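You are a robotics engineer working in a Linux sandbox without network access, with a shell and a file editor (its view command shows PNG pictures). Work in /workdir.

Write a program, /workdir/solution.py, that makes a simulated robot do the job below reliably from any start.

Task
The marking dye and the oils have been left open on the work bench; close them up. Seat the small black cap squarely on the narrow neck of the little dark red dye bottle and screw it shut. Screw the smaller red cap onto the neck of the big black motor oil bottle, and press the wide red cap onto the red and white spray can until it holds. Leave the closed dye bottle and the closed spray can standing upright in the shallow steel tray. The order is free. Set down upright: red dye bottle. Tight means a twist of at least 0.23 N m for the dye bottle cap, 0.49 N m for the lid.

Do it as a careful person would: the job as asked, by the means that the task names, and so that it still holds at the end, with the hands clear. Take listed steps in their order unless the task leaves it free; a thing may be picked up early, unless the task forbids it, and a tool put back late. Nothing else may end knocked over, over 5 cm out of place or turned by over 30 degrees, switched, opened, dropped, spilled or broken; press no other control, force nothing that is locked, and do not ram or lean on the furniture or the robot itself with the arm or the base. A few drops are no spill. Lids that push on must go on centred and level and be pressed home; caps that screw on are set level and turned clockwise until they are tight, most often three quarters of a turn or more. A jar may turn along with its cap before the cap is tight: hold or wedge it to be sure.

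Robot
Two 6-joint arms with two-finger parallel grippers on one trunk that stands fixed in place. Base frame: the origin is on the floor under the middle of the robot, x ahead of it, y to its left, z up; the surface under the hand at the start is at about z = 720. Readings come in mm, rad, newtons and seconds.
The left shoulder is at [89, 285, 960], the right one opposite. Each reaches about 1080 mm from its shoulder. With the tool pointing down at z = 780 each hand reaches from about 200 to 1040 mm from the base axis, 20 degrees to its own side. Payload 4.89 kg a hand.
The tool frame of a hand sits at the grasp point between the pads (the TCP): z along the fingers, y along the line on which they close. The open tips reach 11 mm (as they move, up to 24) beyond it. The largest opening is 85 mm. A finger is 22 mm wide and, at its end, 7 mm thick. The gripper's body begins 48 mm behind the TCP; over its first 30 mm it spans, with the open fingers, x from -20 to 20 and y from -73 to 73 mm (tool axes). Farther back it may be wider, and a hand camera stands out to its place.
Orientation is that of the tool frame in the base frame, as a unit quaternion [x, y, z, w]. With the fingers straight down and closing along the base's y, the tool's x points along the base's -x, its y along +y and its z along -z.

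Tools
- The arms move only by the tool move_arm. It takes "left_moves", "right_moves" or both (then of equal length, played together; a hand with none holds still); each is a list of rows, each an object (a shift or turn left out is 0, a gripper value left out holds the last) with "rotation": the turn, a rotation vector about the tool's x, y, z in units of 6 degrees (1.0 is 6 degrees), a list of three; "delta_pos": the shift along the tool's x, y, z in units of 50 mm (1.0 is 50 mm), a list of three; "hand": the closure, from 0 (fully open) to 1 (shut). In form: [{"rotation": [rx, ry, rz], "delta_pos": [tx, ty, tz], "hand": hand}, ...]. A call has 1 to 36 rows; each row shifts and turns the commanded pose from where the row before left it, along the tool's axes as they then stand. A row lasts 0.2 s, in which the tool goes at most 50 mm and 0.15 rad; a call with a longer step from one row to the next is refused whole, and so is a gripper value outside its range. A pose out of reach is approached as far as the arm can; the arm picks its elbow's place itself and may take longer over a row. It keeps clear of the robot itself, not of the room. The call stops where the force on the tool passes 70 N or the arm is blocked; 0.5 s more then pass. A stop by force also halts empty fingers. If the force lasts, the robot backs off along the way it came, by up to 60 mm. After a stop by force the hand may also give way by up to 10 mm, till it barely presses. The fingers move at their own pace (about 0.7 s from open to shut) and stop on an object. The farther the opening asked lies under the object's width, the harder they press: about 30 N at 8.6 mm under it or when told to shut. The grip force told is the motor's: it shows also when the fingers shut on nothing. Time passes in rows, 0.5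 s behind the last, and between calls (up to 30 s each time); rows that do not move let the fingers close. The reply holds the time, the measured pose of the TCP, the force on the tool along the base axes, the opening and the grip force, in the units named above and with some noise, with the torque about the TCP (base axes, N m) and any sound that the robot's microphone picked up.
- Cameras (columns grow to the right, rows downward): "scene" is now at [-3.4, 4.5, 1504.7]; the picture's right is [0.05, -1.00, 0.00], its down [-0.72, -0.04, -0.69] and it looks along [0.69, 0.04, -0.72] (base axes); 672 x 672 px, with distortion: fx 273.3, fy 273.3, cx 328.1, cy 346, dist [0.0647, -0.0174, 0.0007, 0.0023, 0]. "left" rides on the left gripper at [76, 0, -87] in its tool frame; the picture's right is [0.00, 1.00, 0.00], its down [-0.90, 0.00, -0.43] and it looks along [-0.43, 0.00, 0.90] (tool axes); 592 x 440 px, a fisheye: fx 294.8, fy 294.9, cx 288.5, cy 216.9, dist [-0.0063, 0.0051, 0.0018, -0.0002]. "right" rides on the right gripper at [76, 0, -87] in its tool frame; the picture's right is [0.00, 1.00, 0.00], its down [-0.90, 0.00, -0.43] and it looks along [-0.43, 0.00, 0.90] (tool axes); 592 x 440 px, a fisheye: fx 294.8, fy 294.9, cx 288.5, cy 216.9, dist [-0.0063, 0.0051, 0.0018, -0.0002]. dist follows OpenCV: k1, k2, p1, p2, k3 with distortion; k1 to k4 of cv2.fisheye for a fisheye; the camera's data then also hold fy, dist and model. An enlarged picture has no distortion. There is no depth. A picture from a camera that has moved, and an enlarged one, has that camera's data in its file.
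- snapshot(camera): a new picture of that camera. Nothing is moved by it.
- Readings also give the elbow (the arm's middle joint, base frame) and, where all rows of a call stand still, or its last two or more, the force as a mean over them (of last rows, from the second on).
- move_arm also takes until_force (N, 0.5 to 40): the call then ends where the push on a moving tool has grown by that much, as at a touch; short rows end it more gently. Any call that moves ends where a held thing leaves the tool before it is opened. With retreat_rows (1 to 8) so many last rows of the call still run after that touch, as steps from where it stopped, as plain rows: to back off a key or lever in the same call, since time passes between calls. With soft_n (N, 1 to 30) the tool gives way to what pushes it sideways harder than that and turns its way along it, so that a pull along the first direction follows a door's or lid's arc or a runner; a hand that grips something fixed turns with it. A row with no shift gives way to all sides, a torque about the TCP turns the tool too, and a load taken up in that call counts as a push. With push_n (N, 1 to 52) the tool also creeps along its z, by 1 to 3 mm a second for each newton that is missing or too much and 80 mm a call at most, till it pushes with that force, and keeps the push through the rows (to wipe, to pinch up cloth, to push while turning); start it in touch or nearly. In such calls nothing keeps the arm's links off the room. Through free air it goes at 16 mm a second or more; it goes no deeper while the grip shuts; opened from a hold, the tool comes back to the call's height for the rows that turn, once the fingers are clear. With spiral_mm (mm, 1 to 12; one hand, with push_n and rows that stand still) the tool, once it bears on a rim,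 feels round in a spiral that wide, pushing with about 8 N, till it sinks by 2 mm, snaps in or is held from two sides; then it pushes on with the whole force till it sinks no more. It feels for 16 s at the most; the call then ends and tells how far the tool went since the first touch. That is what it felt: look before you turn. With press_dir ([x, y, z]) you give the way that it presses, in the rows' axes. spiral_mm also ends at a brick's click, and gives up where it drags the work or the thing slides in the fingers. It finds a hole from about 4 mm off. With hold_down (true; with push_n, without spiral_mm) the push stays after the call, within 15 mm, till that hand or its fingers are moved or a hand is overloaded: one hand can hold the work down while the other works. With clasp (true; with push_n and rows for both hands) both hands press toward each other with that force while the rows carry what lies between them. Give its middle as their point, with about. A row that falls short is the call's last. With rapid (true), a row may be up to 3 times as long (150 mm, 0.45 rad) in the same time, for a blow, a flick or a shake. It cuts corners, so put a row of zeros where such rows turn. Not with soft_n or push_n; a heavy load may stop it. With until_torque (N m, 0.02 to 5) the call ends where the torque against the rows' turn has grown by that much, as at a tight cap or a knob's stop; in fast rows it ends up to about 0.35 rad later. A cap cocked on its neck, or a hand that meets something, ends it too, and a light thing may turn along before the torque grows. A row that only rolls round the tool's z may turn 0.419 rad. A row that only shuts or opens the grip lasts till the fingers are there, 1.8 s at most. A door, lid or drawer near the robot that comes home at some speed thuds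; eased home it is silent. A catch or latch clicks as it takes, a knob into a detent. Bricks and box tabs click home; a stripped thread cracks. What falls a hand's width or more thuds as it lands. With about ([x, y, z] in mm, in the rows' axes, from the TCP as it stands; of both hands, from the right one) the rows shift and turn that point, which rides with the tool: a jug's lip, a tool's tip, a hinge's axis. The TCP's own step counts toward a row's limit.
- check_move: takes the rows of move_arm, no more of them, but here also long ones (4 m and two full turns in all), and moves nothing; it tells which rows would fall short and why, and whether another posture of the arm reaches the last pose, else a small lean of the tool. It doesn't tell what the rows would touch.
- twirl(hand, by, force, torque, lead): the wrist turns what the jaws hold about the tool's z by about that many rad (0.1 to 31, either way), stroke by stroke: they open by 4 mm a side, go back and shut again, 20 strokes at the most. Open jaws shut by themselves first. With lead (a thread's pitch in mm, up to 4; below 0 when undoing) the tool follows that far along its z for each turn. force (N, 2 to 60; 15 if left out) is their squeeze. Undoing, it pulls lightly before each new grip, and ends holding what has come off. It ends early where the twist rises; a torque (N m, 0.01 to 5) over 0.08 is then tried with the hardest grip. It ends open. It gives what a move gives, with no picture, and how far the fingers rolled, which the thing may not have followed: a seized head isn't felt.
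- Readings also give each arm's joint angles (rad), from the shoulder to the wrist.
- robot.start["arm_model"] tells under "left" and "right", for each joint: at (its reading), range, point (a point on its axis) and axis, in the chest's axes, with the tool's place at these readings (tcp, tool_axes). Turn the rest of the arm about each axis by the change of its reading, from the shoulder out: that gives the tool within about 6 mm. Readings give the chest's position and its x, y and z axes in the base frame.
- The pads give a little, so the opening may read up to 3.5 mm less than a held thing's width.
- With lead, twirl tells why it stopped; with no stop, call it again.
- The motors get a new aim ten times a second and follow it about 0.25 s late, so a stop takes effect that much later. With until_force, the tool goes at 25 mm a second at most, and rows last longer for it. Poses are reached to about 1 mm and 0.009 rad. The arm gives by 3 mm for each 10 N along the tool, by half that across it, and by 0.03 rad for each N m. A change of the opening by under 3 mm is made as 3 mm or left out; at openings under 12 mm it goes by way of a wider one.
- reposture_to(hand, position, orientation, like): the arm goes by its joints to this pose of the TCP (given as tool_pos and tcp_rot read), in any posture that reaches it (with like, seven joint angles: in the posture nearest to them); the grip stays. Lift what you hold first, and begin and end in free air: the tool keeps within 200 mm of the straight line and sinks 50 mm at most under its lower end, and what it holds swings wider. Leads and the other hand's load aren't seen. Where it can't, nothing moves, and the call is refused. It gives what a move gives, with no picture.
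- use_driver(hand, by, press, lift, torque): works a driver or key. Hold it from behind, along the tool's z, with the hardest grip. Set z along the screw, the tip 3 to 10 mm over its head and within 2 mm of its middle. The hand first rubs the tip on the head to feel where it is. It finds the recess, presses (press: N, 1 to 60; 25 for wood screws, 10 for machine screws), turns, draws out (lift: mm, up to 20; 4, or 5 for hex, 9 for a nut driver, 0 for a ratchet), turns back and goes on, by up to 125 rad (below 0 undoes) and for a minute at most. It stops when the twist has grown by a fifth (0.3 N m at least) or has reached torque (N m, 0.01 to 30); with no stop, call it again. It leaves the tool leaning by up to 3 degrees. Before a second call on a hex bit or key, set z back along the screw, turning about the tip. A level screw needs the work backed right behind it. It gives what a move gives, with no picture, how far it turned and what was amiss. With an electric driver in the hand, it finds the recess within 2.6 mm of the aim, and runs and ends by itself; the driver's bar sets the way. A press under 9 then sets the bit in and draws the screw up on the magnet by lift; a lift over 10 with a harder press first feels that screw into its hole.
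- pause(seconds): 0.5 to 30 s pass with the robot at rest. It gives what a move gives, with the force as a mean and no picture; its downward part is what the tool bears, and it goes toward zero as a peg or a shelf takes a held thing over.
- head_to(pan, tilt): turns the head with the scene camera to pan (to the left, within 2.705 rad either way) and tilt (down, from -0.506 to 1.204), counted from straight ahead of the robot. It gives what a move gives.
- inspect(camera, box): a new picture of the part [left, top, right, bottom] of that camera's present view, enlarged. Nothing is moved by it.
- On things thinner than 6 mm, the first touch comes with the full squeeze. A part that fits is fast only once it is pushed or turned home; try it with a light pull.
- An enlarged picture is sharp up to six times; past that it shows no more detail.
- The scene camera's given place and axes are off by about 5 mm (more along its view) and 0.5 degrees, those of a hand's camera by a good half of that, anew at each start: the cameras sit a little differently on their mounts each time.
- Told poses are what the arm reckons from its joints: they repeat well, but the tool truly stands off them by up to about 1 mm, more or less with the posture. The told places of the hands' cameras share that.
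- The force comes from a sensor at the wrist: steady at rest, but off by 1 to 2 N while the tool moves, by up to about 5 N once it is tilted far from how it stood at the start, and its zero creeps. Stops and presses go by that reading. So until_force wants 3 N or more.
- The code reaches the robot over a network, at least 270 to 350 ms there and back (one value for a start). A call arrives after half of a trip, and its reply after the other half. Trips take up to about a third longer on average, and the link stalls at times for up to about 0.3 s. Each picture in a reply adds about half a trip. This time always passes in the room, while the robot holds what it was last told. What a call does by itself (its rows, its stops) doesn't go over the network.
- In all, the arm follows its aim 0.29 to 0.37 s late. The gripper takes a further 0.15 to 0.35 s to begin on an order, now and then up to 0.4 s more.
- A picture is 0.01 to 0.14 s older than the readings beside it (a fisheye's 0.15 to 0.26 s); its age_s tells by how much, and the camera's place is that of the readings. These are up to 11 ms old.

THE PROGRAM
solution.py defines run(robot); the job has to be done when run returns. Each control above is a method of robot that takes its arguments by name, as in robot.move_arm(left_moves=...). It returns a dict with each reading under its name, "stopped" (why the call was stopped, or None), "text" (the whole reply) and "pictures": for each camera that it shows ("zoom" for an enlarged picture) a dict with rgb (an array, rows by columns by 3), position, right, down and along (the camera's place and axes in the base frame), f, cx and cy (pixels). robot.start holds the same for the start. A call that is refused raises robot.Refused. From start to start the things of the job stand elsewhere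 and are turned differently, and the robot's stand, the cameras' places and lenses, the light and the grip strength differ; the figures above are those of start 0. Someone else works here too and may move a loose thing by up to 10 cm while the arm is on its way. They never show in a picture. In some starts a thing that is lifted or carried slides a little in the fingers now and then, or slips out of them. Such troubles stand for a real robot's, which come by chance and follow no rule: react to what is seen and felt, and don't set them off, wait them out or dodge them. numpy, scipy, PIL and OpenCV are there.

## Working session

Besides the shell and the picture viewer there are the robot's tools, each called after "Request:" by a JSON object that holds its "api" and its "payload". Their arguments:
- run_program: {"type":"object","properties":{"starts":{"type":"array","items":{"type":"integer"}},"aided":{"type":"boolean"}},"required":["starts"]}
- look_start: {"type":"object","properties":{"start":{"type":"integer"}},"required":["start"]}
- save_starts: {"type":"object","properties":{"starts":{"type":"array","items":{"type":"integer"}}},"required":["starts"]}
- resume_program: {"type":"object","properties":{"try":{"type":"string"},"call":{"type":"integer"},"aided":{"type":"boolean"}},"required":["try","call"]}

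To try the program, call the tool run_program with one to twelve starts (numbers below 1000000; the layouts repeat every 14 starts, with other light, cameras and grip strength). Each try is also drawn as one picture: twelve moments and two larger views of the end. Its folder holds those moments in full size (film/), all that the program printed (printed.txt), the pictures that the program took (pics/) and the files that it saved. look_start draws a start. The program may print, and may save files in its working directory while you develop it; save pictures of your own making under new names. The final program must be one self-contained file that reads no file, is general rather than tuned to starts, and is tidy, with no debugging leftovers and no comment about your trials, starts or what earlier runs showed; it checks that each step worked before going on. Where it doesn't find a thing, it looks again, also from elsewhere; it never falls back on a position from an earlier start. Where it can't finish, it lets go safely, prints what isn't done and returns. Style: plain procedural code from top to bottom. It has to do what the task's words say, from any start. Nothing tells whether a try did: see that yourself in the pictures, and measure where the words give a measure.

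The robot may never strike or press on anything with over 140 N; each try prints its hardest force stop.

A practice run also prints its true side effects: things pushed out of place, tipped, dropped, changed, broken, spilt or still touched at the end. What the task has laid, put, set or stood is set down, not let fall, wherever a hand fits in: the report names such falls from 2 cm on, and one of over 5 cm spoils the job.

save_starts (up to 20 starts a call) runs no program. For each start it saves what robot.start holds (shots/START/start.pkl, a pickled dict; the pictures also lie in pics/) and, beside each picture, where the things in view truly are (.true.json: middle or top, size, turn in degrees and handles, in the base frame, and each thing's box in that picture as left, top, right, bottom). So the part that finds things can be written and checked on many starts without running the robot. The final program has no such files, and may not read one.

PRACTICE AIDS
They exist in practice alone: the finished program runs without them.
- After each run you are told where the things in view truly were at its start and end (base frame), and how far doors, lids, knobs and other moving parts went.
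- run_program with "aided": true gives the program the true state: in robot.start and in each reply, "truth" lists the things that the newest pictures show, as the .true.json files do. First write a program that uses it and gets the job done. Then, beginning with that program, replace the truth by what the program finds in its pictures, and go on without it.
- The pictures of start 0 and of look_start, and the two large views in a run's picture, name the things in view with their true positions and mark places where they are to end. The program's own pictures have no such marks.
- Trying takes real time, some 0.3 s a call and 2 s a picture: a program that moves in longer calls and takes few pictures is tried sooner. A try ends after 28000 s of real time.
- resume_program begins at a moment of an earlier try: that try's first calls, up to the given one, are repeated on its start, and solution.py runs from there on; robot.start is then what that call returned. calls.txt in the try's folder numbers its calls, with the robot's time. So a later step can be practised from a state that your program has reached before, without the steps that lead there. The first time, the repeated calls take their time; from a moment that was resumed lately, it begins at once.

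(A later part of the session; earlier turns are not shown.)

Request:
{"api": "run_program", "payload": {"starts": [112,113,114,115,116,117,118,119,120,121,122,123], "aided": true}}

```text
start 112: the program ran to its end; ended at 1153 s after 603 calls; force stops 0; side effects: none; picture: runs/036_start112/film.png
truly, at the start (base frame, mm): marking dye bottle middle [514.0, 305.0, 789.0], turned 32.0 degrees; steel parts tray middle [956.0, 210.0, 731.0], turned -88.0 degrees; motor oil bottle middle [594.0, -20.0, 831.0], turned -174.0 degrees; penetrating oil can middle [402.0, -253.0, 801.0], turned 98.0 degrees; dye bottle cap middle [471.0, 150.0, 727.0], turned -90.0 degrees; bench scale tare button middle [665.0, 185.0, 739.0], slid to -0.0 (shut 0.0, open 2.0); steel tee bracket middle [715.0, -280.0, 757.0], turned -86.0 degrees; lid middle [441.0, 50.0, 731.0], turned -90.0 degrees; lid middle [451.0, -90.0, 743.0], turned -90.0 degrees; bench scale middle [751.0, 240.0, 729.0], turned -90.0 degrees; steel pipe foot middle [840.0, -150.0, 759.0], turned -90.0 degrees; steel base plate middle [845.0, -285.0, 736.0], turned -93.0 degrees
truly, at the end (base frame, mm): marking dye bottle middle [958.0, 157.0, 793.0], turned 29.0 degrees; steel parts tray middle [956.0, 210.0, 731.0], turned -88.0 degrees; motor oil bottle middle [595.0, -21.0, 831.0], turned -174.0 degrees; penetrating oil can middle [952.0, 273.0, 805.0], turned -166.0 degrees; lid middle [595.0, -21.0, 936.0], turned 8.0 degrees
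truly, parts that move: bench scale tare button slides from 0 (shut) to 2 (open) mm: -0 at the start, -0 to -0 on the way, -0 at the end
stand_in_tray: the can has slid down in the fingers

start 113: the program ran to its end; ended at 975 s after 518 calls; force stops 0; side effects: none; picture: runs/036_start113/film.png
truly, at the start (base frame, mm): marking dye bottle middle [332.0, 238.0, 789.0], turned 5.0 degrees; steel parts tray middle [715.0, 205.0, 731.0], turned -88.0 degrees; motor oil bottle middle [341.0, 72.0, 831.0], turned 103.0 degrees; penetrating oil can middle [358.0, -118.0, 801.0], turned -31.0 degrees; steel pipe foot middle [640.0, -200.0, 759.0], turned -90.0 degrees; pliers middle [552.0, -28.0, 728.0], turned 5.0 degrees; wire brush middle [535.0, 60.0, 740.0], turned 0.0 degrees; bench scale middle [510.0, 235.0, 729.0], turned -90.0 degrees; steel tee bracket middle [515.0, -330.0, 757.0], turned -86.0 degrees; worn dressing stone middle [780.0, 600.0, 1055.0], turned -100.0 degrees; bench scale tare button middle [424.0, 180.0, 739.0], slid to -0.0 (shut 0.0, open 2.0)
truly, at the end (base frame, mm): marking dye bottle middle [712.0, 261.0, 793.0], turned 74.0 degrees; steel parts tray middle [715.0, 205.0, 731.0], turned -88.0 degrees; motor oil bottle middle [342.0, 73.0, 831.0], turned 102.0 degrees; penetrating oil can middle [714.0, 147.0, 805.0], turned -21.0 degrees; worn dressing stone middle [765.0, 525.0, 1059.0], turned -65.0 degrees; steel tee bracket middle [515.0, -330.0, 757.0], turned -86.0 degrees; worn dressing stone middle [780.0, 600.0, 1055.0], turned -100.0 degrees; earth magnet middle [648.0, -476.0, 755.0], turned -115.0 degrees; steel base plate middle [645.0, -335.0, 736.0], turned -93.0 degrees
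truly, parts that move: bench scale tare button slides from 0 (shut) to 2 (open) mm: -0 at the start, -0 to -0 on the way, -0 at the end

start 114: the program ran to its end; ended at 931 s after 498 calls; force stops 0; side effects: none; picture: runs/036_start114/film.png
truly, at the start (base frame, mm): marking dye bottle middle [335.0, 273.0, 789.0], turned 95.0 degrees; steel parts tray middle [799.0, 208.0, 731.0], turned 95.0 degrees; motor oil bottle middle [365.0, -15.0, 831.0], turned -115.0 degrees; penetrating oil can middle [326.0, -181.0, 801.0], turned 97.0 degrees; worn dressing stone middle [765.0, 575.0, 1059.0], turned -65.0 degrees; steel pipe foot middle [640.0, -150.0, 759.0], turned -90.0 degrees; steel tee bracket middle [515.0, -280.0, 757.0], turned -86.0 degrees; pliers middle [589.0, -23.0, 728.0], turned 5.0 degrees; steel base plate middle [645.0, -285.0, 736.0], turned -93.0 degrees; worn dressing stone middle [780.0, 650.0, 1055.0], turned -100.0 degrees; wire brush middle [572.0, 65.0, 740.0], turned 0.0 degrees; bench scale middle [547.0, 240.0, 729.0], turned -90.0 degrees; steel lug middle [760.0, -180.0, 735.0], turned -75.0 degrees; bench scale tare button middle [461.0, 185.0, 739.0], slid to -0.0 (shut 0.0, open 2.0)
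truly, at the end (base frame, mm): marking dye bottle middle [788.0, 263.0, 793.0], turned 45.0 degrees; steel parts tray middle [799.0, 208.0, 731.0], turned 95.0 degrees; motor oil bottle middle [365.0, -14.0, 831.0], turned -115.0 degrees; penetrating oil can middle [801.0, 146.0, 805.0], turned -143.0 degrees; worn dressing stone middle [765.0, 575.0, 1059.0], turned -65.0 degrees; steel tee bracket middle [515.0, -280.0, 757.0], turned -86.0 degrees; lid middle [365.0, -14.0, 936.0], turned 7.0 degrees; earth magnet middle [648.0, -426.0, 755.0], turned -115.0 degrees; drive wheel middle [650.0, -665.0, 850.0], turned to 0.0 degrees (shut 0.0, open 360.0)
truly, parts that move: bench scale tare button slides from 0 (shut) to 2 (open) mm: -0 at the start, -0 to -0 on the way, -0 at the end; drive wheel turns from 0 (shut) to 360 (open) degrees: 0 at the start, 0 to 0 on the way, 0 at the end

start 115: the program ran to its end; ended at 997 s after 508 calls; force stops 0; side effects: none; picture: runs/036_start115/film.png
truly, at the start (base frame, mm): marking dye bottle middle [293.0, 103.0, 789.0], turned 18.0 degrees; steel parts tray middle [797.0, 202.0, 731.0], turned 112.0 degrees; motor oil bottle middle [362.0, -115.0, 831.0], turned -65.0 degrees; penetrating oil can middle [259.0, -250.0, 801.0], turned -62.0 degrees; steel tee bracket middle [565.0, -330.0, 757.0], turned -86.0 degrees; steel base plate middle [695.0, -335.0, 736.0], turned -93.0 degrees; wire brush middle [530.0, 15.0, 740.0], turned 0.0 degrees; bench scale middle [505.0, 190.0, 729.0], turned -90.0 degrees; earth magnet middle [698.0, -476.0, 755.0], turned -115.0 degrees; steel pipe foot middle [690.0, -200.0, 759.0], turned -90.0 degrees; bench scale tare button middle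 [419.0, 135.0, 739.0], slid to -0.0 (shut 0.0, open 2.0); pliers middle [547.0, -73.0, 728.0], turned 5.0 degrees; steel lug middle [810.0, -230.0, 735.0], turned -75.0 degrees; angle iron offcut middle [825.0, -400.0, 735.0], turned -96.0 degrees
truly, at the end (base frame, mm): marking dye bottle middle [776.0, 252.0, 793.0], turned -12.0 degrees; steel parts tray middle [797.0, 202.0, 731.0], turned 112.0 degrees; motor oil bottle middle [361.0, -115.0, 831.0], turned -65.0 degrees; penetrating oil can middle [819.0, 147.0, 805.0], turned 89.0 degrees; lid middle [361.0, -115.0, 936.0], turned 8.0 degrees; steel tee bracket middle [565.0, -330.0, 757.0], turned -86.0 degrees; worn dressing stone middle [815.0, 525.0, 1059.0], turned -65.0 degrees
truly, parts that move: bench scale tare button slides from 0 (shut) to 2 (open) mm: -0 at the start, -0 to -0 on the way, -0 at the end

start 116: the program ran to its end; ended at 1047 s after 555 calls; force stops 0; side effects: none; picture: runs/036_start116/film.png
truly, at the start (base frame, mm): marking dye bottle middle [380.0, 252.0, 789.0], turned 131.0 degrees; steel parts tray middle [863.0, 234.0, 731.0], turned 1.0 degrees; motor oil bottle middle [377.0, -145.0, 831.0], turned 96.0 degrees; penetrating oil can middle [410.0, -267.0, 801.0], turned 86.0 degrees; bench scale middle [574.0, 190.0, 729.0], turned -90.0 degrees; bench scale tare button middle [488.0, 135.0, 739.0], slid to -0.0 (shut 0.0, open 2.0); steel tee bracket middle [615.0, -330.0, 757.0], turned -86.0 degrees; pliers middle [616.0, -73.0, 728.0], turned 5.0 degrees; worn dressing stone middle [865.0, 525.0, 1059.0], turned -65.0 degrees; steel pipe foot middle [740.0, -200.0, 759.0], turned -90.0 degrees; wire brush middle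 [599.0, 15.0, 740.0], turned 0.0 degrees; lid middle [274.0, -140.0, 743.0], turned -90.0 degrees; steel base plate middle [745.0, -335.0, 736.0], turned -93.0 degrees
truly, at the end (base frame, mm): marking dye bottle middle [806.0, 230.0, 793.0], turned 131.0 degrees; steel parts tray middle [863.0, 234.0, 731.0], turned 1.0 degrees; motor oil bottle middle [376.0, -147.0, 831.0], turned 95.0 degrees; penetrating oil can middle [921.0, 230.0, 805.0], turned 37.0 degrees; lid middle [376.0, -147.0, 936.0], turned 7.0 degrees; steel tee bracket middle [615.0, -330.0, 757.0], turned -86.0 degrees
truly, parts that move: bench scale tare button slides from 0 (shut) to 2 (open) mm: -0 at the start, -0 to -0 on the way, -0 at the end; feed slide switch turns from 0 (shut) to 90 (open) degrees: 0 at the start, 0 to 0 on the way, 0 at the end

start 117: the program ran to its end; ended at 974 s after 505 calls; force stops 0; side effects: none; picture: runs/036_start117/film.png
truly, at the start (base frame, mm): marking dye bottle middle [352.0, 244.0, 789.0], turned 35.0 degrees; steel parts tray middle [847.0, 251.0, 731.0], turned -81.0 degrees; motor oil bottle middle [428.0, 49.0, 831.0], turned 75.0 degrees; penetrating oil can middle [422.0, -363.0, 801.0], turned -84.0 degrees; bench scale tare button middle [522.0, 185.0, 739.0], slid to -0.0 (shut 0.0, open 2.0); bench scale middle [608.0, 240.0, 729.0], turned -90.0 degrees; wire brush middle [633.0, 65.0, 740.0], turned 0.0 degrees; dye bottle cap middle [328.0, 150.0, 727.0], turned -90.0 degrees; steel tee bracket middle [565.0, -280.0, 757.0], turned -86.0 degrees; pliers middle [650.0, -23.0, 728.0], turned 5.0 degrees; lid middle [298.0, 50.0, 731.0], turned -90.0 degrees
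truly, at the end (base frame, mm): marking dye bottle middle [856.0, 195.0, 793.0], turned 34.0 degrees; steel parts tray middle [847.0, 251.0, 731.0], turned -81.0 degrees; motor oil bottle middle [429.0, 49.0, 831.0], turned 74.0 degrees; penetrating oil can middle [840.0, 310.0, 805.0], turned -13.0 degrees; steel tee bracket middle [565.0, -280.0, 757.0], turned -86.0 degrees
truly, parts that move: bench scale tare button slides from 0 (shut) to 2 (open) mm: -0 at the start, -0 to -0 on the way, -0 at the end; drive wheel turns from 0 (shut) to 360 (open) degrees: 0 at the start, 0 to 0 on the way, 0 at the end; torch trigger slides from 0 (shut) to 5 (open) mm: -0 at the start, -0 to -0 on the way, -0 at the end; bench grinder start button slides from 0 (shut) to 5 (open) mm: -0 at the start, -0 to -0 on the way, -0 at the end

start 118: the program ran to its end; ended at 953 s after 507 calls; force stops 0; side effects: none; picture: runs/036_start118/film.png
truly, at the start (base frame, mm): marking dye bottle middle [268.0, 288.0, 789.0], turned -84.0 degrees; steel parts tray middle [827.0, 184.0, 731.0], turned -86.0 degrees; motor oil bottle middle [320.0, 57.0, 831.0], turned 64.0 degrees; penetrating oil can middle [380.0, -105.0, 801.0], turned 109.0 degrees; worn dressing stone middle [815.0, 575.0, 1059.0], turned -65.0 degrees; worn dressing stone middle [830.0, 650.0, 1055.0], turned -100.0 degrees; steel tee bracket middle [565.0, -280.0, 757.0], turned -86.0 degrees; steel pipe foot middle [690.0, -150.0, 759.0], turned -90.0 degrees
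truly, at the end (base frame, mm): marking dye bottle middle [827.0, 238.0, 793.0], turned -154.0 degrees; steel parts tray middle [827.0, 184.0, 731.0], turned -86.0 degrees; motor oil bottle middle [320.0, 57.0, 831.0], turned 63.0 degrees; penetrating oil can middle [831.0, 122.0, 805.0], turned 71.0 degrees; steel tee bracket middle [565.0, -280.0, 757.0], turned -86.0 degrees
truly, parts that move: bench scale tare button slides from 0 (shut) to 2 (open) mm: -0 at the start, -0 to -0 on the way, -0 at the end

start 119: the program ran to its end; ended at 990 s after 508 calls; force stops 0; side effects: none; picture: runs/036_start119/film.png
truly, at the start (base frame, mm): marking dye bottle middle [264.0, 204.0, 789.0], turned -90.0 degrees; steel parts tray middle [878.0, 250.0, 731.0], turned 92.0 degrees; motor oil bottle middle [455.0, -84.0, 831.0], turned 128.0 degrees; penetrating oil can middle [383.0, -218.0, 801.0], turned 12.0 degrees; bench scale middle [648.0, 240.0, 729.0], turned -90.0 degrees; worn dressing stone middle [865.0, 575.0, 1059.0], turned -65.0 degrees; bench scale tare button middle [562.0, 185.0, 739.0], slid to -0.0 (shut 0.0, open 2.0); wire brush middle [673.0, 65.0, 740.0], turned 0.0 degrees; steel tee bracket middle [615.0, -280.0, 757.0], turned -86.0 degrees; long tee wrench middle [853.0, 504.0, 790.0], turned -104.0 degrees
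truly, at the end (base frame, mm): marking dye bottle middle [880.0, 190.0, 793.0], turned -91.0 degrees; steel parts tray middle [878.0, 250.0, 731.0], turned 92.0 degrees; motor oil bottle middle [455.0, -85.0, 831.0], turned 127.0 degrees; penetrating oil can middle [880.0, 305.0, 805.0], turned 112.0 degrees; lid middle [455.0, -85.0, 936.0], turned 8.0 degrees; steel tee bracket middle [615.0, -280.0, 757.0], turned -86.0 degrees
truly, parts that move: bench scale tare button slides from 0 (shut) to 2 (open) mm: -0 at the start, -0 to -0 on the way, -0 at the end

start 120: the program ran to its end; ended at 930 s after 502 calls; force stops 0; side effects: none; picture: runs/036_start120/film.png
truly, at the start (base frame, mm): marking dye bottle middle [312.0, 133.0, 789.0], turned 2.0 degrees; steel parts tray middle [831.0, 167.0, 731.0], turned -99.0 degrees; motor oil bottle middle [388.0, -51.0, 831.0], turned 26.0 degrees; penetrating oil can middle [310.0, -222.0, 801.0], turned 74.0 degrees; steel tee bracket middle [565.0, -280.0, 757.0], turned -86.0 degrees; earth magnet middle [698.0, -426.0, 755.0], turned -115.0 degrees; steel base plate middle [695.0, -285.0, 736.0], turned -93.0 degrees; steel pipe foot middle [690.0, -150.0, 759.0], turned -90.0 degrees; drive wheel middle [700.0, -665.0, 850.0], turned to 0.0 degrees (shut 0.0, open 360.0); bench scale tare button middle [440.0, 185.0, 739.0], slid to -0.0 (shut 0.0, open 2.0); angle iron offcut middle [825.0, -350.0, 735.0], turned -96.0 degrees; bench scale middle [526.0, 240.0, 729.0], turned -90.0 degrees
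truly, at the end (base frame, mm): marking dye bottle middle [841.0, 223.0, 793.0], turned -49.0 degrees; steel parts tray middle [831.0, 167.0, 731.0], turned -99.0 degrees; motor oil bottle middle [387.0, -50.0, 831.0], turned 26.0 degrees; penetrating oil can middle [822.0, 104.0, 805.0], turned -177.0 degrees; lid middle [387.0, -50.0, 936.0], turned 9.0 degrees; steel tee bracket middle [565.0, -280.0, 757.0], turned -86.0 degrees; worn dressing stone middle [815.0, 575.0, 1059.0], turned -65.0 degrees
truly, parts that move: drive wheel turns from 0 (shut) to 360 (open) degrees: 0 at the start, 0 to 0 on the way, 0 at the end; bench scale tare button slides from 0 (shut) to 2 (open) mm: -0 at the start, -0 to -0 on the way, -0 at the end

start 121: the program ran to its end; ended at 1005 s after 522 calls; force stops 0; side effects: none; picture: runs/036_start121/film.png
truly, at the start (base frame, mm): marking dye bottle middle [388.0, 215.0, 789.0], turned -12.0 degrees; steel parts tray middle [844.0, 160.0, 731.0], turned -94.0 degrees; motor oil bottle middle [412.0, -117.0, 831.0], turned 82.0 degrees; penetrating oil can middle [228.0, -239.0, 801.0], turned -36.0 degrees; bench scale tare button middle [503.0, 135.0, 739.0], slid to -0.0 (shut 0.0, open 2.0); bench scale middle [589.0, 190.0, 729.0], turned -90.0 degrees; steel tee bracket middle [565.0, -330.0, 757.0], turned -86.0 degrees; worn dressing stone middle [815.0, 525.0, 1059.0], turned -65.0 degrees; steel base plate middle [695.0, -335.0, 736.0], turned -93.0 degrees; steel pipe foot middle [690.0, -200.0, 759.0], turned -90.0 degrees
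truly, at the end (base frame, mm): marking dye bottle middle [850.0, 217.0, 793.0], turned -23.0 degrees; steel parts tray middle [844.0, 160.0, 731.0], turned -94.0 degrees; motor oil bottle middle [413.0, -117.0, 831.0], turned 81.0 degrees; penetrating oil can middle [835.0, 106.0, 805.0], turned 24.0 degrees; lid middle [413.0, -117.0, 936.0], turned 25.0 degrees; steel tee bracket middle [565.0, -330.0, 757.0], turned -86.0 degrees; worn dressing stone middle [815.0, 525.0, 1059.0], turned -65.0 degrees
truly, parts that move: bench scale tare button slides from 0 (shut) to 2 (open) mm: -0 at the start, -0 to -0 on the way, -0 at the end

start 122: the program ran to its end; ended at 1004 s after 522 calls; force stops 0; side effects: none; picture: runs/036_start122/film.png
truly, at the start (base frame, mm): marking dye bottle middle [293.0, 159.0, 789.0], turned -167.0 degrees; steel parts tray middle [830.0, 156.0, 731.0], turned -179.0 degrees; motor oil bottle middle [349.0, -44.0, 831.0], turned 87.0 degrees; penetrating oil can middle [415.0, -371.0, 801.0], turned 88.0 degrees; bench scale tare button middle [508.0, 85.0, 739.0], slid to -0.0 (shut 0.0, open 2.0); bench scale middle [594.0, 140.0, 729.0], turned -90.0 degrees; wire brush middle [619.0, -35.0, 740.0], turned 0.0 degrees; dye bottle cap middle [314.0, 50.0, 727.0], turned -90.0 degrees; pliers middle [636.0, -123.0, 728.0], turned 5.0 degrees; steel tee bracket middle [565.0, -380.0, 757.0], turned -86.0 degrees; earth magnet middle [698.0, -526.0, 755.0], turned -115.0 degrees; steel base plate middle [695.0, -385.0, 736.0], turned -93.0 degrees
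truly, at the end (base frame, mm): marking dye bottle middle [776.0, 154.0, 793.0], turned -168.0 degrees; steel parts tray middle [830.0, 156.0, 731.0], turned -179.0 degrees; motor oil bottle middle [351.0, -45.0, 831.0], turned 86.0 degrees; penetrating oil can middle [894.0, 151.0, 805.0], turned -152.0 degrees; lid middle [351.0, -45.0, 936.0], turned 5.0 degrees; steel tee bracket middle [565.0, -380.0, 757.0], turned -86.0 degrees; worn dressing stone middle [815.0, 475.0, 1059.0], turned -65.0 degrees
truly, parts that move: bench scale tare button slides from 0 (shut) to 2 (open) mm: -0 at the start, -0 to -0 on the way, -0 at the end; drive wheel turns from 0 (shut) to 360 (open) degrees: 0 at the start, 0 to 0 on the way, 0 at the end

start 123: the program ran to its end; ended at 1905 s after 1009 calls; force stops 0; side effects: none; picture: runs/036_start123/film.png
truly, at the start (base frame, mm): marking dye bottle middle [464.0, 227.0, 789.0], turned -85.0 degrees; steel parts tray middle [968.0, 115.0, 731.0], turned 165.0 degrees; motor oil bottle middle [449.0, -20.0, 831.0], turned -80.0 degrees; penetrating oil can middle [388.0, -198.0, 801.0], turned -114.0 degrees; bench scale tare button middle [571.0, 185.0, 739.0], slid to -0.0 (shut 0.0, open 2.0); bench scale middle [657.0, 240.0, 729.0], turned -90.0 degrees; wire brush middle [682.0, 65.0, 740.0], turned 0.0 degrees; dye bottle cap middle [377.0, 150.0, 727.0], turned -90.0 degrees
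truly, at the end (base frame, mm): marking dye bottle middle [1015.0, 99.0, 793.0], turned -88.0 degrees; steel parts tray middle [968.0, 115.0, 731.0], turned 165.0 degrees; motor oil bottle middle [447.0, -21.0, 831.0], turned -80.0 degrees; penetrating oil can middle [390.0, -198.0, 801.0], turned -114.0 degrees; lid middle [447.0, -21.0, 936.0], turned 11.0 degrees
truly, parts that move: bench scale tare button slides from 0 (shut) to 2 (open) mm: -0 at the start, -0 to -0 on the way, -0 at the end
put_cap_on: the right hand was stopped: stopped in row 30 (right hand): the held thing left the tool; the commanded pose is now the measured one
put_cap_on: the cap would not go on the can
put_cap_on: the cap would not go on the can
put_cap_on: the cap would not go on the can
put_cap_on: the cap would not go on the can
put_cap_on: the cap would not go on the can
put_cap_on: the cap would not go on the can
put_cap_on: the cap would not go on the can
Not done: press the cap on the spray can
Not done: stand the spray can in the tray
measure: the can cap is not where it was
```

```bash
cd /workdir; python dev/sum.py runs/036_* | cut -c1-190; sed -n '1,45p' runs/036_start123/log.txt | cut -c1-190
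```

```text
036_start112 t 1153 err0.9 tw 0.38 0.74 pulls c-0 (3.2) o16 o1 d6 d-1 (2.6) low l:can* 0.68; c:closed dye 0.56; s:closed dye 0.61; t:tray* 0.59
      565 SLID can [38.7  1.5 22.8] tilt 2 l [ 398.2 -249.7  877.4  -50.2  -59.8] F[0.  0.5 2.6] w65.1 g31
      566 PRINT stand_in_tray: the can has slid down in the fingers
      566 == stand_in_tray can False 
      690 SLID can [ 2.8 -0.4  1.5] tilt 0 l [947.  269.5 957.6  40.  -60. ] F[1.  3.  5.6] w65.1 g30
036_start113 t 974 err1.3 tw 0.42 0.77 pulls c0 (2.7) o15 o-0 d7 d-1 (2.8) low l:can 0.62; c:closed dye 0.59; s:closed oil 0.61; t:tray* 0.61
      248 SLID can cap [-0.4  0.2 -4.7] tilt 0 r [ 358.2 -118.3  888.9   -0.1    0.3] F[-2.  -0.2 21. ] w66.0 g28
036_start114 t 930 err1.5 tw 0.38 0.72 pulls c-0 (2.0) o16 o0 d7 d-0 (2.2) low l:oil* 0.55; c:closed dye 0.50; s:oil 0.54; t:tray* 0.57
      232 SLID can cap [ 0.5 -0.2 -7.1] tilt 0 r [ 326.9 -180.7  884.8    0.1    0.1] F[-1.6 -3.4 19.5] w66.0 g29
036_start115 t 997 err0.9 tw 0.34 0.75 pulls c-0 (3.2) o16 o15 o0 d7 d-0 (2.5) low l:oil cap* 0.54; c:oil cap 0.53; s:closed oil 0.52; t:tray* 0.57
      236 SLID can cap [-0.3  0.  -4.9] tilt 0 r [ 259.  -249.9  888.5  170.    -0.2] F[-1.  -1.3 18.7] w66.0 g33
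036_start116 t 1046 err1.5 tw 0.38 0.76 pulls c-0 (2.8) o16 o0 d7 d-1 (2.5) low l:oil* 0.51; c:closed dye 0.48; s:closed oil 0.64; t:tray* 0.66
036_start117 t 974 err1.3 tw 0.40 0.77 pulls c-1 (2.9) o15 o-0 d6 d-1 (2.4) low l:can* 0.55; c:closed dye 0.54; s:closed oil 0.65; t:tray* 0.58
036_start118 t 953 err0.7 tw 0.38 0.81 pulls c-0 (3.3) o16 o15 o0 d7 d-0 (2.5) low l:can* 0.57; c:closed dye 0.54; s:closed oil 0.61; t:tray* 0.57
      233 SLID can cap [-0.9  0.  -4.8] tilt 0 r [ 380.6 -105.4  887.5 -140.1   -0.3] F[-2.2 -0.8 21.2] w66.0 g35
036_start119 t 990 err1.1 tw 0.39 0.74 pulls c-0 (3.6) o16 o0 d7 d-0 (2.9) low l:can* 0.61; c:closed oil 0.63; s:closed oil 0.56; t:tray* 0.65
      230 SLID can cap [-1.3  0.1 -3.3] tilt 0 r [ 381.3 -221.1  892.1   59.9  -14.7] F[-1.3  2.  21.2] w65.2 g28
036_start120 t 930 err0.9 tw 0.38 0.72 pulls c-0 (3.7) o15 o-0 d7 d-0 (2.1) low l:oil* 0.64; c:closed dye 0.61; s:closed oil 0.54; t:tray* 0.60
036_start121 t 1005 err1.4 tw 0.39 0.76 pulls c-1 (2.9) o15 o-0 d7 d-0 (2.0) low l:oil* 0.66; c:closed dye 0.56; s:closed oil 0.64; t:tray* 0.44
036_start122 t 1004 err1.3 tw 0.36 0.86 pulls c0 (3.1) o16 o16 o16 o0 d7 d-0 (2.9) low l:can* 0.53; c:oil cap 0.58; s:oil 0.61; t:tray* 0.59
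      230 SLID can cap [-0.6  0.6 -4.2] tilt 0 r [ 415.4 -370.5  887.6  129.9    0.9] F[-2.1 -1.9 18.6] w65.7 g29
036_start123 t 1904 err1.6 tw 0.35 0.77 pulls c31 c34 c39 c31 c31 c31 c31 o16 o0 d6 d-2 (2.5) low l:can cap 0.00; c:closed dye 0.52; s:can cap 0.00; t:tray* 0.65
      181 SLID can cap [1.3 0.  6.3] tilt 1 r [ 425.8 -132.7  984.8   60.    -0. ] F[0.1 0.  0.7] w62.0 g6
      192 SLID can cap [ 0.2 -0.4  6. ] tilt 1 r [ 349.6 -264.6  983.8 -120.    -0.2] F[ 0.3 -0.1  1. ] w62.0 g7
      200 heard thud, thud
      200 STOP stopped in row 30 (right hand): the held thing left the tool; the commanded pose is now the measured
      200 LEFT stopped in row 30 (right hand): the held thing left the tool; the commanded pose is now the measured
      200 SLID can cap [-105.1  -48.6  240.9] tilt 141 r [ 387.1 -198.5 1030.9   58.     0.1] F[-0.1 -0.3  0.5] w60.5 g0
      200 PRINT put_cap_on: the right hand was stopped: stopped in row 30 (right hand): the held thing left the tool; the commanded pose is now the measure
      200 == put_cap_on can False 
      202 SLID can cap [ 57.6 -31.9  15.2] tilt 180 r [ 387.1 -198.7 1030.9   57.8   -0. ] F[-0.2 -0.3  0.4] w60.5 g0
      202 grip can cap False r [ 387.1 -198.7 1030.9   57.8   -0. ] F[-0.2 -0.3  0.4] w60.5 g0
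      355 PRINT put_cap_on: the cap would not go on the can
      355 == put_cap_on can False 
      390 survey oil 0.60, can 0.60, dye 0.87, oil cap 0.85, can cap 0.19, can cap* 0.19, dye cap 0.89, can cap 0.00, can cap* 0.02, tray 0.61, can cap 0.6
      461 SLID can cap [3.2 0.4 2.4] tilt 178 r [ 389.7 -196.8  962.7 -139.7  -13.6] F[-0.2  0.2  0.8] w62.0 g7
      496 PRINT put_cap_on: the cap would not go on the can
      496 == put_cap_on can False 
      531 survey oil 0.61, can 0.63, dye 0.87, oil cap 0.85, can cap 0.20, can cap* 0.20, dye cap 0.89, can cap 0.00, can cap* 0.02, tray 0.63, can cap 0.6
      592 SLID can cap [-0.2 -0.4  4.7] tilt 168 r [ 445.  -148.8  984.8   39.8    0.4] F[ 0.  -0.3 -0.2] w62.0 g7
      602 SLID can cap [1.4 0.6 4.1] tilt 177 r [ 390.4 -196.8  962.  -139.8  -13.7] F[ 0.1 -0.2  0.3] w62.0 g7
      639 PRINT put_cap_on: the cap would not go on the can
      639 == put_cap_on can False 
      673 survey oil 0.60, can 0.62, dye 0.87, oil cap 0.85, can cap 0.17, can cap* 0.17, dye cap 0.89, can cap 0.00, can cap* 0.01, tray 0.61, can cap 0.6
      783 PRINT put_cap_on: the cap would not go on the can
      783 == put_cap_on can False 
      790 SLID can cap [ 1.8 -0.1 -5.8] tilt 175 r [ 480.7 -201.3  885.1 -139.8  -13.9] F[ 0.  -0.6 -0.1] w56.7 g39
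      817 survey oil 0.59, can 0.64, dye 0.87, oil cap 0.85, can cap 0.21, can cap* 0.21, dye cap 0.89, can cap 0.00, can cap* 0.02, tray 0.62, can cap 0.5
      918 SLID can cap [-0.8 -0.2 -3.7] tilt 178 r [ 393.5 -201.4  923.   139.9  -13.9] F[-2.4 -1.9 32.2] w57.7 g41
      924 PRINT put_cap_on: the cap would not go on the can
      924 == put_cap_on can False 
      959 survey oil 0.60, can 0.65, dye 0.87, oil cap 0.85, can cap 0.20, can cap* 0.19, dye cap 0.89, can cap 0.00, can cap* 0.02, tray 0.63, can cap 0.5
     1069 PRINT put_cap_on: the cap would not go on the can
     1069 == put_cap_on can False 
     1104 survey oil 0.59, can 0.63, dye 0.87, oil cap 0.85, can cap 0.19, can cap* 0.19, dye cap 0.89, can cap 0.00, can cap* 0.02, tray 0.61, can cap 0.6
     1204 SLID can cap [-1.5 -0.2 -4. ] tilt 179 r [ 392.9 -200.1  922.3  140.   -13.6] F[-1.4 -0.5 28.7] w58.3 g42
     1211 PRINT put_cap_on: the cap would not go on the can
     1211 == put_cap_on can False 
     1240 PRINT Not done: press the cap on the spray can
     1246 survey oil 0.59, can 0.62, dye 0.87, oil cap 0.85, can cap 0.20, can cap* 0.20, dye cap 0.89, can cap 0.00, can cap* 0.01, tray 0.65, can cap 0.6
     1360 survey closed oil 0.66, can 0.62, dye 0.87, can cap 0.19, can cap* 0.19, dye cap 0.89, can cap 0.00, can cap* 0.16, tray 0.62, can cap 0.41
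     1474 PRINT Not done: stand the spray can in the tray
     1506 PRINT measure: the can cap is not where it was
     1506 == measure right can cap False closed oil 0.66, can 0.60, closed dye 0.75, can cap 0.20, can cap* 0.20, can cap 0.00, can cap* 0.16, tray 0.63, c
     1525 survey can cap 0.01, can cap* 0.13, can cap 0.65
     1667 survey closed oil 0.66, can 0.62, closed dye 0.79, can cap 0.00, can cap* 0.20, can cap 0.02, can cap* 0.16, tray 0.61, can cap 0.02, can cap* 0.
     1807 survey closed oil 0.66, can 0.62, can cap 0.00, can cap* 0.20, can cap 0.02, can cap* 0.16, can cap 0.01, can cap* 0.03, can cap 0.65
  28 locate r oil [447.6 -20.4 101. ] err [-1.4 -0.4] z1046 oil* 0.56, can* 0.52, dye* 0.87, oil cap* 0.85, can cap* 0.84, dye cap* 0.89, tray* 0.65, oil 0.80, oil 0.84
  43 locate r can [ 387.5 -198.5    0. ] err [-0.5 -0.5] z985 can 0.73, can 0.69
  63 locate l dye [463.7 226.6   0. ] err [-0.3 -0.4] z962 dye 0.92, dye 0.92
  82 locate l oil cap [346.7  49.8   0. ] err [-0.3 -0.2] z846 oil cap 0.62, oil cap 0.62
 104 locate r can cap [355.4 -90.4   0. ] err [-1.6 -0.4] z939 can cap 0.85, can cap 0.84
 128 locate l dye cap [377.  149.7   0. ] err [ 0.  -0.3] z906 dye cap 0.84, dye cap 0.85
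 128 survey 
 155 locate r can cap [356.9 -90.6   0. ] err [-0.1 -0.6] z940 can cap 0.86, can cap 0.86
 162 confirm can cap 0.82
 168 feel False r [357.1 -90.4 761.6  60.    0.2] F[ 0.4 -0.6  0.8] w85.2 g0 short 0.9
 172 grip can cap True r [357.1 -90.4 762.5  60.    0.1] F[0.8 0.  2.8] w62.3 g8
 176 grip can cap True r [356.6 -91.  831.7  60.    0.2] F[-0.1  0.2 -0.3] w62.3 g8
 181 SLID can cap [1.3 0.  6.3] tilt 1 r [ 425.8 -132.7  984.8   60.    -0. ] F[0.1 0.  0.7] w62.0 g6
 192 SLID can cap [ 0.2 -0.4  6. ] tilt 1 r [ 349.6 -264.6  983.8 -120.    -0.2] F[ 0.3 -0.1  1. ] w62.0 g7
 192 locate r can [ 387.5 -198.2    0. ] err [-0.5 -0.2] z984 can 0.67, can 0.70
 200 heard thud, thud
 200 STOP stopped in row 30 (right hand): the held thing left the tool; the commanded pose is now the measured
 200 LEFT stopped in row 30 (right hand): the held thing left the tool; the commanded pose is now the measured
 200 SLID can cap [-105.1  -48.6  240.9] tilt 141 r [ 387.1 -198.5 1030.9   58.     0.1] F[-0.1 -0.3  0.5] w60.5 g0
 200 PRINT put_cap_on: the right hand was stopped: stopped in row 30 (right hand): the held thing left the tool; the commanded pose is now the measured one
 200 == put_cap_on can False 
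 202 SLID can cap [ 57.6 -31.9  15.2] tilt 180 r [ 387.1 -198.7 1030.9   57.8   -0. ] F[-0.2 -0.3  0.4] w60.5 g0
 202 grip can cap False r [ 387.1 -198.7 1030.9   57.8   -0. ] F[-0.2 -0.3  0.4] w60.5 g0
 254 locate r can cap [ 479.1 -203.3    0. ] err [-0.9 -0.3] z869 oil 0.61, can 0.59, dye 0.87, oil cap 0.85, can cap 0.15, can cap* 0.19, dye cap 0.89, can cap 0.00, can cap* 0.02, tray 0.6
 254 survey 
 271 locate r can cap [ 479.2 -203.1    0. ] err [-0.8 -0.1] z870 can cap 0.94, can cap 0.93
 278 confirm can cap 0.78
 285 feel False r [ 481.4 -204.7  764.9  140.   -13.8] F[-0.7 -0.2  0.1] w85.2 g0 short 0.5
 288 grip can cap True r [ 481.4 -204.8  765.7  140.   -13.8] F[-0.3 -0.1  2.2] w62.3 g8
 292 grip can cap True r [ 481.1 -205.2  833.5  139.9  -14.4] F[-0.4  0.5 -0.2] w62.3 g8
 309 locate r can [ 387.5 -198.1    0. ] err [-0.5 -0.1] z984 can 0.71, can 0.70
 332 grip can cap True r [ 389.6 -199.7  941.8  139.9  -14. ] F[-0.1  0.1  0.2] w62.0 g7
 336 feel True r [ 389.9 -200.2  927.4  140.   -13.7] F[-0.3 -0.1  0.9] w62.0 g6 short 50.7
 336 touch can [ 0.2 -0.4 30.7] tilt 180
 345 pull False 0.3 [ 0.1  0.  -0.1  0.3] r [ 390.3 -200.1  931.   140.   -13.7] F[-0.5 -0.4 -0.6] w56.7 g39
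 353 pull False 0.2 [0.2] r [ 390.2 -199.8  929.2  140.   -13.7] F[ 0.  -0.4 -0.5] w56.7 g39
 355 PRINT put_cap_on: the cap would not go on the can
 355 == put_cap_on can False 
 356 grip can cap True r [ 389.4 -200.1  962.7  140.   -13.7] F[-0.5 -0.4 -0.8] w56.7 g39
 362 == go_to_best right [array([[ 479.7, -205.8,  885.7, -260. ,  -13.8],
       [ 480.2, -205.7,  885.7, -250. ,  -13.8],
       [ 480.6, -205.5,  885.7, -240. ,  -13.8],
       [ 481. , -205.2,  885.7, -230. ,  -13.8],
       [ 481.3, -204.9,  885.7, -220. ,  -13.8],
       [ 481.6, -204.5,  885.7, -210. ,  -13.8],
```

```bash
cd /workdir; grep -h "SLID.*cap" runs/02[3-9]*/log.txt runs/03[0-6]*/log.txt -H | grep -v "F\[[^]]* [12][0-9]\.[0-9 ]*\]" | grep -v start123 | sed 's/runs.//; s/.log.txt//' | cut -c1-140 | head -60; grep -n "TIP_HEIGHT" src/*.py | cut -c1-140
```

```text
025_start31: 499 SLID oil cap [-0.1 -0.  -5.6] tilt 2 r [ 367.2 -116.   973.9  179.8  -14. ] F[ 0.4 -0.6  0.1] w38.6 g33
025_start31: 519 SLID oil cap [-0.8  0.4 -4.2] tilt 5 r [199.    1.3 744.6 180.2 -14. ] F[-0.2  0.   0.9] w38.6 g32
025_start31: 601 SLID oil cap [-0.1  0.2 -2.6] tilt 1 r [ 363.6 -115.7  957.5  180.1   -6.4] F[ 1.4 -1.6 -0.1] w38.6 g35
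025_start31: 703 SLID oil cap [ 0.5  0.3 -3.8] tilt 3 r [ 365.7 -113.6  965.8  179.5   -6.7] F[ 1.1 -1.3  0.8] w38.6 g35
025_start31: 937 SLID oil cap [ 0.   0.5 -3.1] tilt 0 r [ 371.8 -116.5  951.3  180.2   -7.1] F[1.3 0.  1.2] w38.6 g34
025_start31:1110 SLID oil cap [-0.4 -0.4 -5.9] tilt 4 r [ 369.5 -115.9  966.4  179.9   -7.2] F[0.4 0.4 1.4] w38.6 g34
025_start31:1271 SLID oil cap [ 0.2 -0.2 -4.2] tilt 0 r [ 372.3 -119.2 1003.   180.     0. ] F[0.8 0.7 0.7] w38.6 g34
025_start31:1326 SLID oil cap [-0.3  0.1 -4.4] tilt 0 r [ 370.6 -120.1  983.6  180.    -0.3] F[0.1 0.6 1.2] w38.6 g33
025_start31:1534 SLID oil cap [-0.   0.6 -3.9] tilt 0 r [209.6  -0.5 866.7 180.   -0.1] F[-0.1  0.6  0.8] w38.6 g32
025_start32: 179 SLID can cap [-2.2  0.2  6.5] tilt 6 r [ 351.9 -316.1  985.7 -140.1   -0.1] F[-0.7 -0.3  1. ] w61.9 g7
025_start32: 187 SLID can cap [ 0.6 -0.3  5.5] tilt 1 r [ 410.3 -267.8  961.    60.    -7. ] F[-0.2 -0.8 -0.2] w61.9 g8
025_start32: 272 SLID oil cap [ 0.1 -0.4 -5.5] tilt 0 l [ 375.7 -144.5 1002.7 -170.2    0.3] F[1.2 0.2 1.1] w38.8 g29
025_start32: 525 SLID oil cap [-0.4  0.  -4.6] tilt 1 l [ 376.2 -145.4 1004.1 -170.2   -0.4] F[ 0.7 -1.2 -0.1] w38.8 g29
025_start32: 533 SLID oil cap [-0.3  0.5 -3. ] tilt 1 l [ 264.4    0.1  866.1 -169.9    0.2] F[ 0.8 -0.5  0.6] w38.8 g28
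025_start32:1069 SLID oil cap [-0.1 -0.  -3.4] tilt 0 l [ 379.6 -141.   983.4 -169.8   -0.3] F[ 0.3 -0.4 -0.7] w38.8 g30
025_start32:1163 SLID oil cap [-0.3 -0.1 -4.2] tilt 1 l [ 377.9 -146.   982.2 -169.9   -0.4] F[ 0.7 -0.9 -0.3] w38.8 g29
025_start32:1281 SLID oil cap [-0.   0.5 -8.9] tilt 1 l [ 452.2 -130.5 1046.3   10.1    0. ] F[ 0.3 -1.6  0.5] w38.8 g28
025_start32:1549 SLID oil cap [-0.8 -0.5 -5.2] tilt 1 l [ 373.7 -141.8 1003.1 -170.     0.1] F[ 0.6 -0.1 -0.5] w38.8 g28
025_start40: 850 SLID oil cap [ 0.2 -0.3 -4. ] tilt 0 l [425.2  52.4 982.1 -59.9  -0.1] F[-0.2 -1.1 -1. ] w38.8 g26
025_start40: 894 SLID oil cap [ 0.2  0.4 -5.4] tilt 1 l [298.9  95.9 742.7 -59.9   0.3] F[ 0.4 -1.7  0.5] w38.4 g27
025_start40: 962 SLID oil cap [ 0.8  0.4 -5.1] tilt 1 l [ 386.9  120.9 1046.4  120.     0.4] F[ 1.3 -1.9 -1.2] w38.8 g27
025_start40:1484 SLID oil cap [ 0.6 -0.5 -4. ] tilt 0 l [418.5  57.  964.8 -60.   -0.5] F[ 1.  -1.4 -0.5] w38.8 g26
025_start40:1575 SLID oil cap [-0.8 -0.1 -3.1] tilt 0 l [300.3  93.7 865.7 -60.   -0.3] F[ 0.7 -1.2 -1.7] w38.8 g26
025_start41: 555 SLID oil cap [-0.9 -0.1 -8.5] tilt 1 l [300.5  48.4 742.7 -30.3  -0. ] F[ 0.3 -0.5  0.4] w38.9 g40
025_start41: 900 SLID oil cap [ -0.2   0.1 -10.4] tilt 0 l [301.6  50.1 742.8 -29.9  -0.3] F[ 0.8 -0.8  1.4] w38.9 g41
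025_start41:1310 SLID oil cap [ 0.6 -0.2 -5. ] tilt 9 l [ 343.1  136.7 1046.2  139.5    0.1] F[ 0.3 -0.3 -0.2] w38.9 g41
025_start41:1456 SLID oil cap [ 0.6  0.7 -4.2] tilt 4 l [400.4  89.8 984.  -30.1  -6.4] F[-0.2 -0.3 -0.3] w38.9 g40
025_start42: 340 SLID oil cap [ 0.6  0.4 -3.4] tilt 1 r [ 593.9  -18.5  983.7 -120.1   -0.2] F[ 0.2  0.1 -0.1] w38.6 g42
025_start42: 517 SLID oil cap [ 0.4 -0.6 -2.7] tilt 1 r [ 441.1   50.8  866.  -120.1    0.2] F[ 0.9 -0.1  0.2] w38.6 g41
025_start42: 577 SLID oil cap [ 0.5  0.1 -5.3] tilt 1 r [ 555.3  -85.9 1046.9 -119.9    0.1] F[ 0.   0.1 -0.7] w38.6 g42
025_start42: 827 SLID oil cap [-0.4 -0.3 -2.9] tilt 0 r [ 596.8  -22.8  983.  -119.9    0.5] F[ 0.9  0.  -0.5] w38.6 g41
025_start42: 922 SLID oil cap [-0.1  0.2 -4.6] tilt 0 r [ 594.1  -21.5 1003.7 -119.9    0.3] F[1.3 0.2 0.5] w38.6 g43
025_start42:1238 SLID oil cap [ 0.1 -0.1 -3.8] tilt 0 r [ 640.8   36.9 1046.2   50.2    0.1] F[0.9 0.4 0. ] w38.6 g40
025_start42:1292 SLID oil cap [-0.2  0.9 -3.1] tilt 0 r [ 594.6  -19.2  961.1 -129.9    0.2] F[0.1 0.5 1.1] w38.6 g39
025_start42:1431 SLID oil cap [ 0. -1. -4.] tilt 0 r [ 590.3  -21.8  982.1 -129.9    0. ] F[ 0.6  0.7 -0.7] w38.2 g38
025_start42:1506 SLID oil cap [-0.1  0.5 -4.4] tilt 0 r [ 443.    49.6  865.7 -129.8   -0.4] F[0.5 0.5 0.2] w38.2 g38
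026_start32: 186 SLID can cap [-0.9  0.4  5.1] tilt 0 r [ 409.6 -267.7  960.7   59.9   -7.2] F[ 0.4 -0.6  0.3] w61.9 g7
031_start32: 291 SLID oil cap [-0.4  0.2 -4.7] tilt 0 l [ 376.6 -145.7 1004.2 -169.8   -0.2] F[0.7 0.3 0.3] w38.8 g29
032_start31: 382 SLID dye cap [ 0.8  0.2 -4.4] tilt 1 l [351.7 151.2 962.5  39.8  -0.3] F[ 0.1 -0.8 -0.7] w27.3 g35
032_start31: 411 SLID dye cap [-0.8  0.1 -2.9] tilt 1 l [ 294.8  101.2  885.6 -139.9    0.3] F[-0.1 -1.1 -0.4] w27.3 g35
032_start43: 362 SLID oil cap [-0.9  0.2 -2.6] tilt 0 l [ 342.8   72.7 1009.9   -0.4    6.7] F[-0.3 -0.4 -0.8] w39.2 g32
032_start48: 242 SLID can cap [-1.  -0.2 -2.6] tilt 0 r [ 380.2 -105.   891.3  189.9    0.1] F[-0.8  0.  -2. ] w65.9 g36
032_start48: 319 SLID oil cap [ 0.4 -0.3 -3.8] tilt 8 l [ 244.6   43.7 1045.1 -169.7    0.2] F[ 0.6  0.7 -0.6] w38.6 g38
032_start48: 327 SLID oil cap [-0.9  0.4 -4.8] tilt 3 l [ 318.7   55.6 1005.2    9.5   -6.6] F[-0.3  0.6 -0.1] w38.6 g38
033_start56: 338 SLID oil cap [ 0.8 -0.2 -5.1] tilt 0 r [ 593.7  -20.9 1004.  -120.    -0.1] F[-0.2  0.1  0. ] w38.9 g37
033_start67: 184 SLID can cap [ 0.4  0.2 -2.9] tilt 0 r [358.9 -90.4 761.5 -10.2   0. ] F[-0.2  0.5  0. ] w62.5 g7
035_start72: 324 SLID oil cap [-0.6 -0.4 -3.2] tilt 1 r [ 299.2   22.4 1046.5  149.7   -0.1] F[ 0.4 -1.2  0.4] w39.1 g31
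035_start73: 334 SLID oil cap [-1.3 -0.9 -5.1] tilt 2 r [ 366.3 -114.9 1005.9  179.8  -14.2] F[-0.3 -0.3  0.3] w38.9 g38
035_start73: 438 SLID dye cap [ 0.1  0.5 -2.6] tilt 0 l [351.4 151.8 962.5  39.9  -0.3] F[0.8 0.4 0.9] w27.1 g41
035_start76: 320 SLID oil cap [-1.2 -0.3 -5.8] tilt 8 l [ 393.7   69.1 1045.7   10.    -0.3] F[ 0.   0.5 -0.2] w38.9 g34
035_start76: 329 SLID oil cap [ 0.  -0.  -8.6] tilt 12 l [ 244.2   43.9 1047.1 -169.8   -0.1] F[ 0.7  0.3 -0.5] w38.9 g33
035_start76: 486 SLID dye cap [ 0.3  0.3 -5.6] tilt 1 l [ 191.8  274.2  961.7 -170.     0.4] F[ 0.8 -0.1 -0.3] w27.4 g35
035_start76: 496 SLID dye cap [-0.5 -0.2 -3.4] tilt 1 l [342.6 301.  962.3  10.    0. ] F[ 0.7  0.3 -0.2] w26.6 g35
035_start76: 506 SLID dye cap [ 0.  -0.4 -4.2] tilt 1 l [ 267.5  288.7  919.1 -159.9    0. ] F[ 0.8  0.2 -0.1] w26.6 g35
035_start79: 194 SLID can cap [-0.4 -0.2  5.2] tilt 0 r [ 151.6 -239.2  985.4  179.7    0. ] F[0.  0.  1.2] w61.9 g7
src/a_head.py:28:TIP_HEIGHT = {'dye cap': 1.0, 'oil cap': 3.0, 'can cap': 25.0}  # of the fingertips, over a gripped cap's rim
src/f_job.py:71:    poses = np.vstack([fan(foot_of(cap, TIP_HEIGHT[cap] + 7 + 10 * abs(np.sin(np.radians(tilt)))), [tilt],
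src/f_job.py:85:    upright = {'foot': np.array([0, 0, tip_reach(WIDTH[cap]) + TIP_HEIGHT[cap]]), 'tilt': 0.0}
src/f_job.py:215:    turns = fan(foot_of(vessel, SEATED[vessel] + TIP_HEIGHT[cap]), [0], (0, 0, tip_reach(WIDTH[cap])))
```

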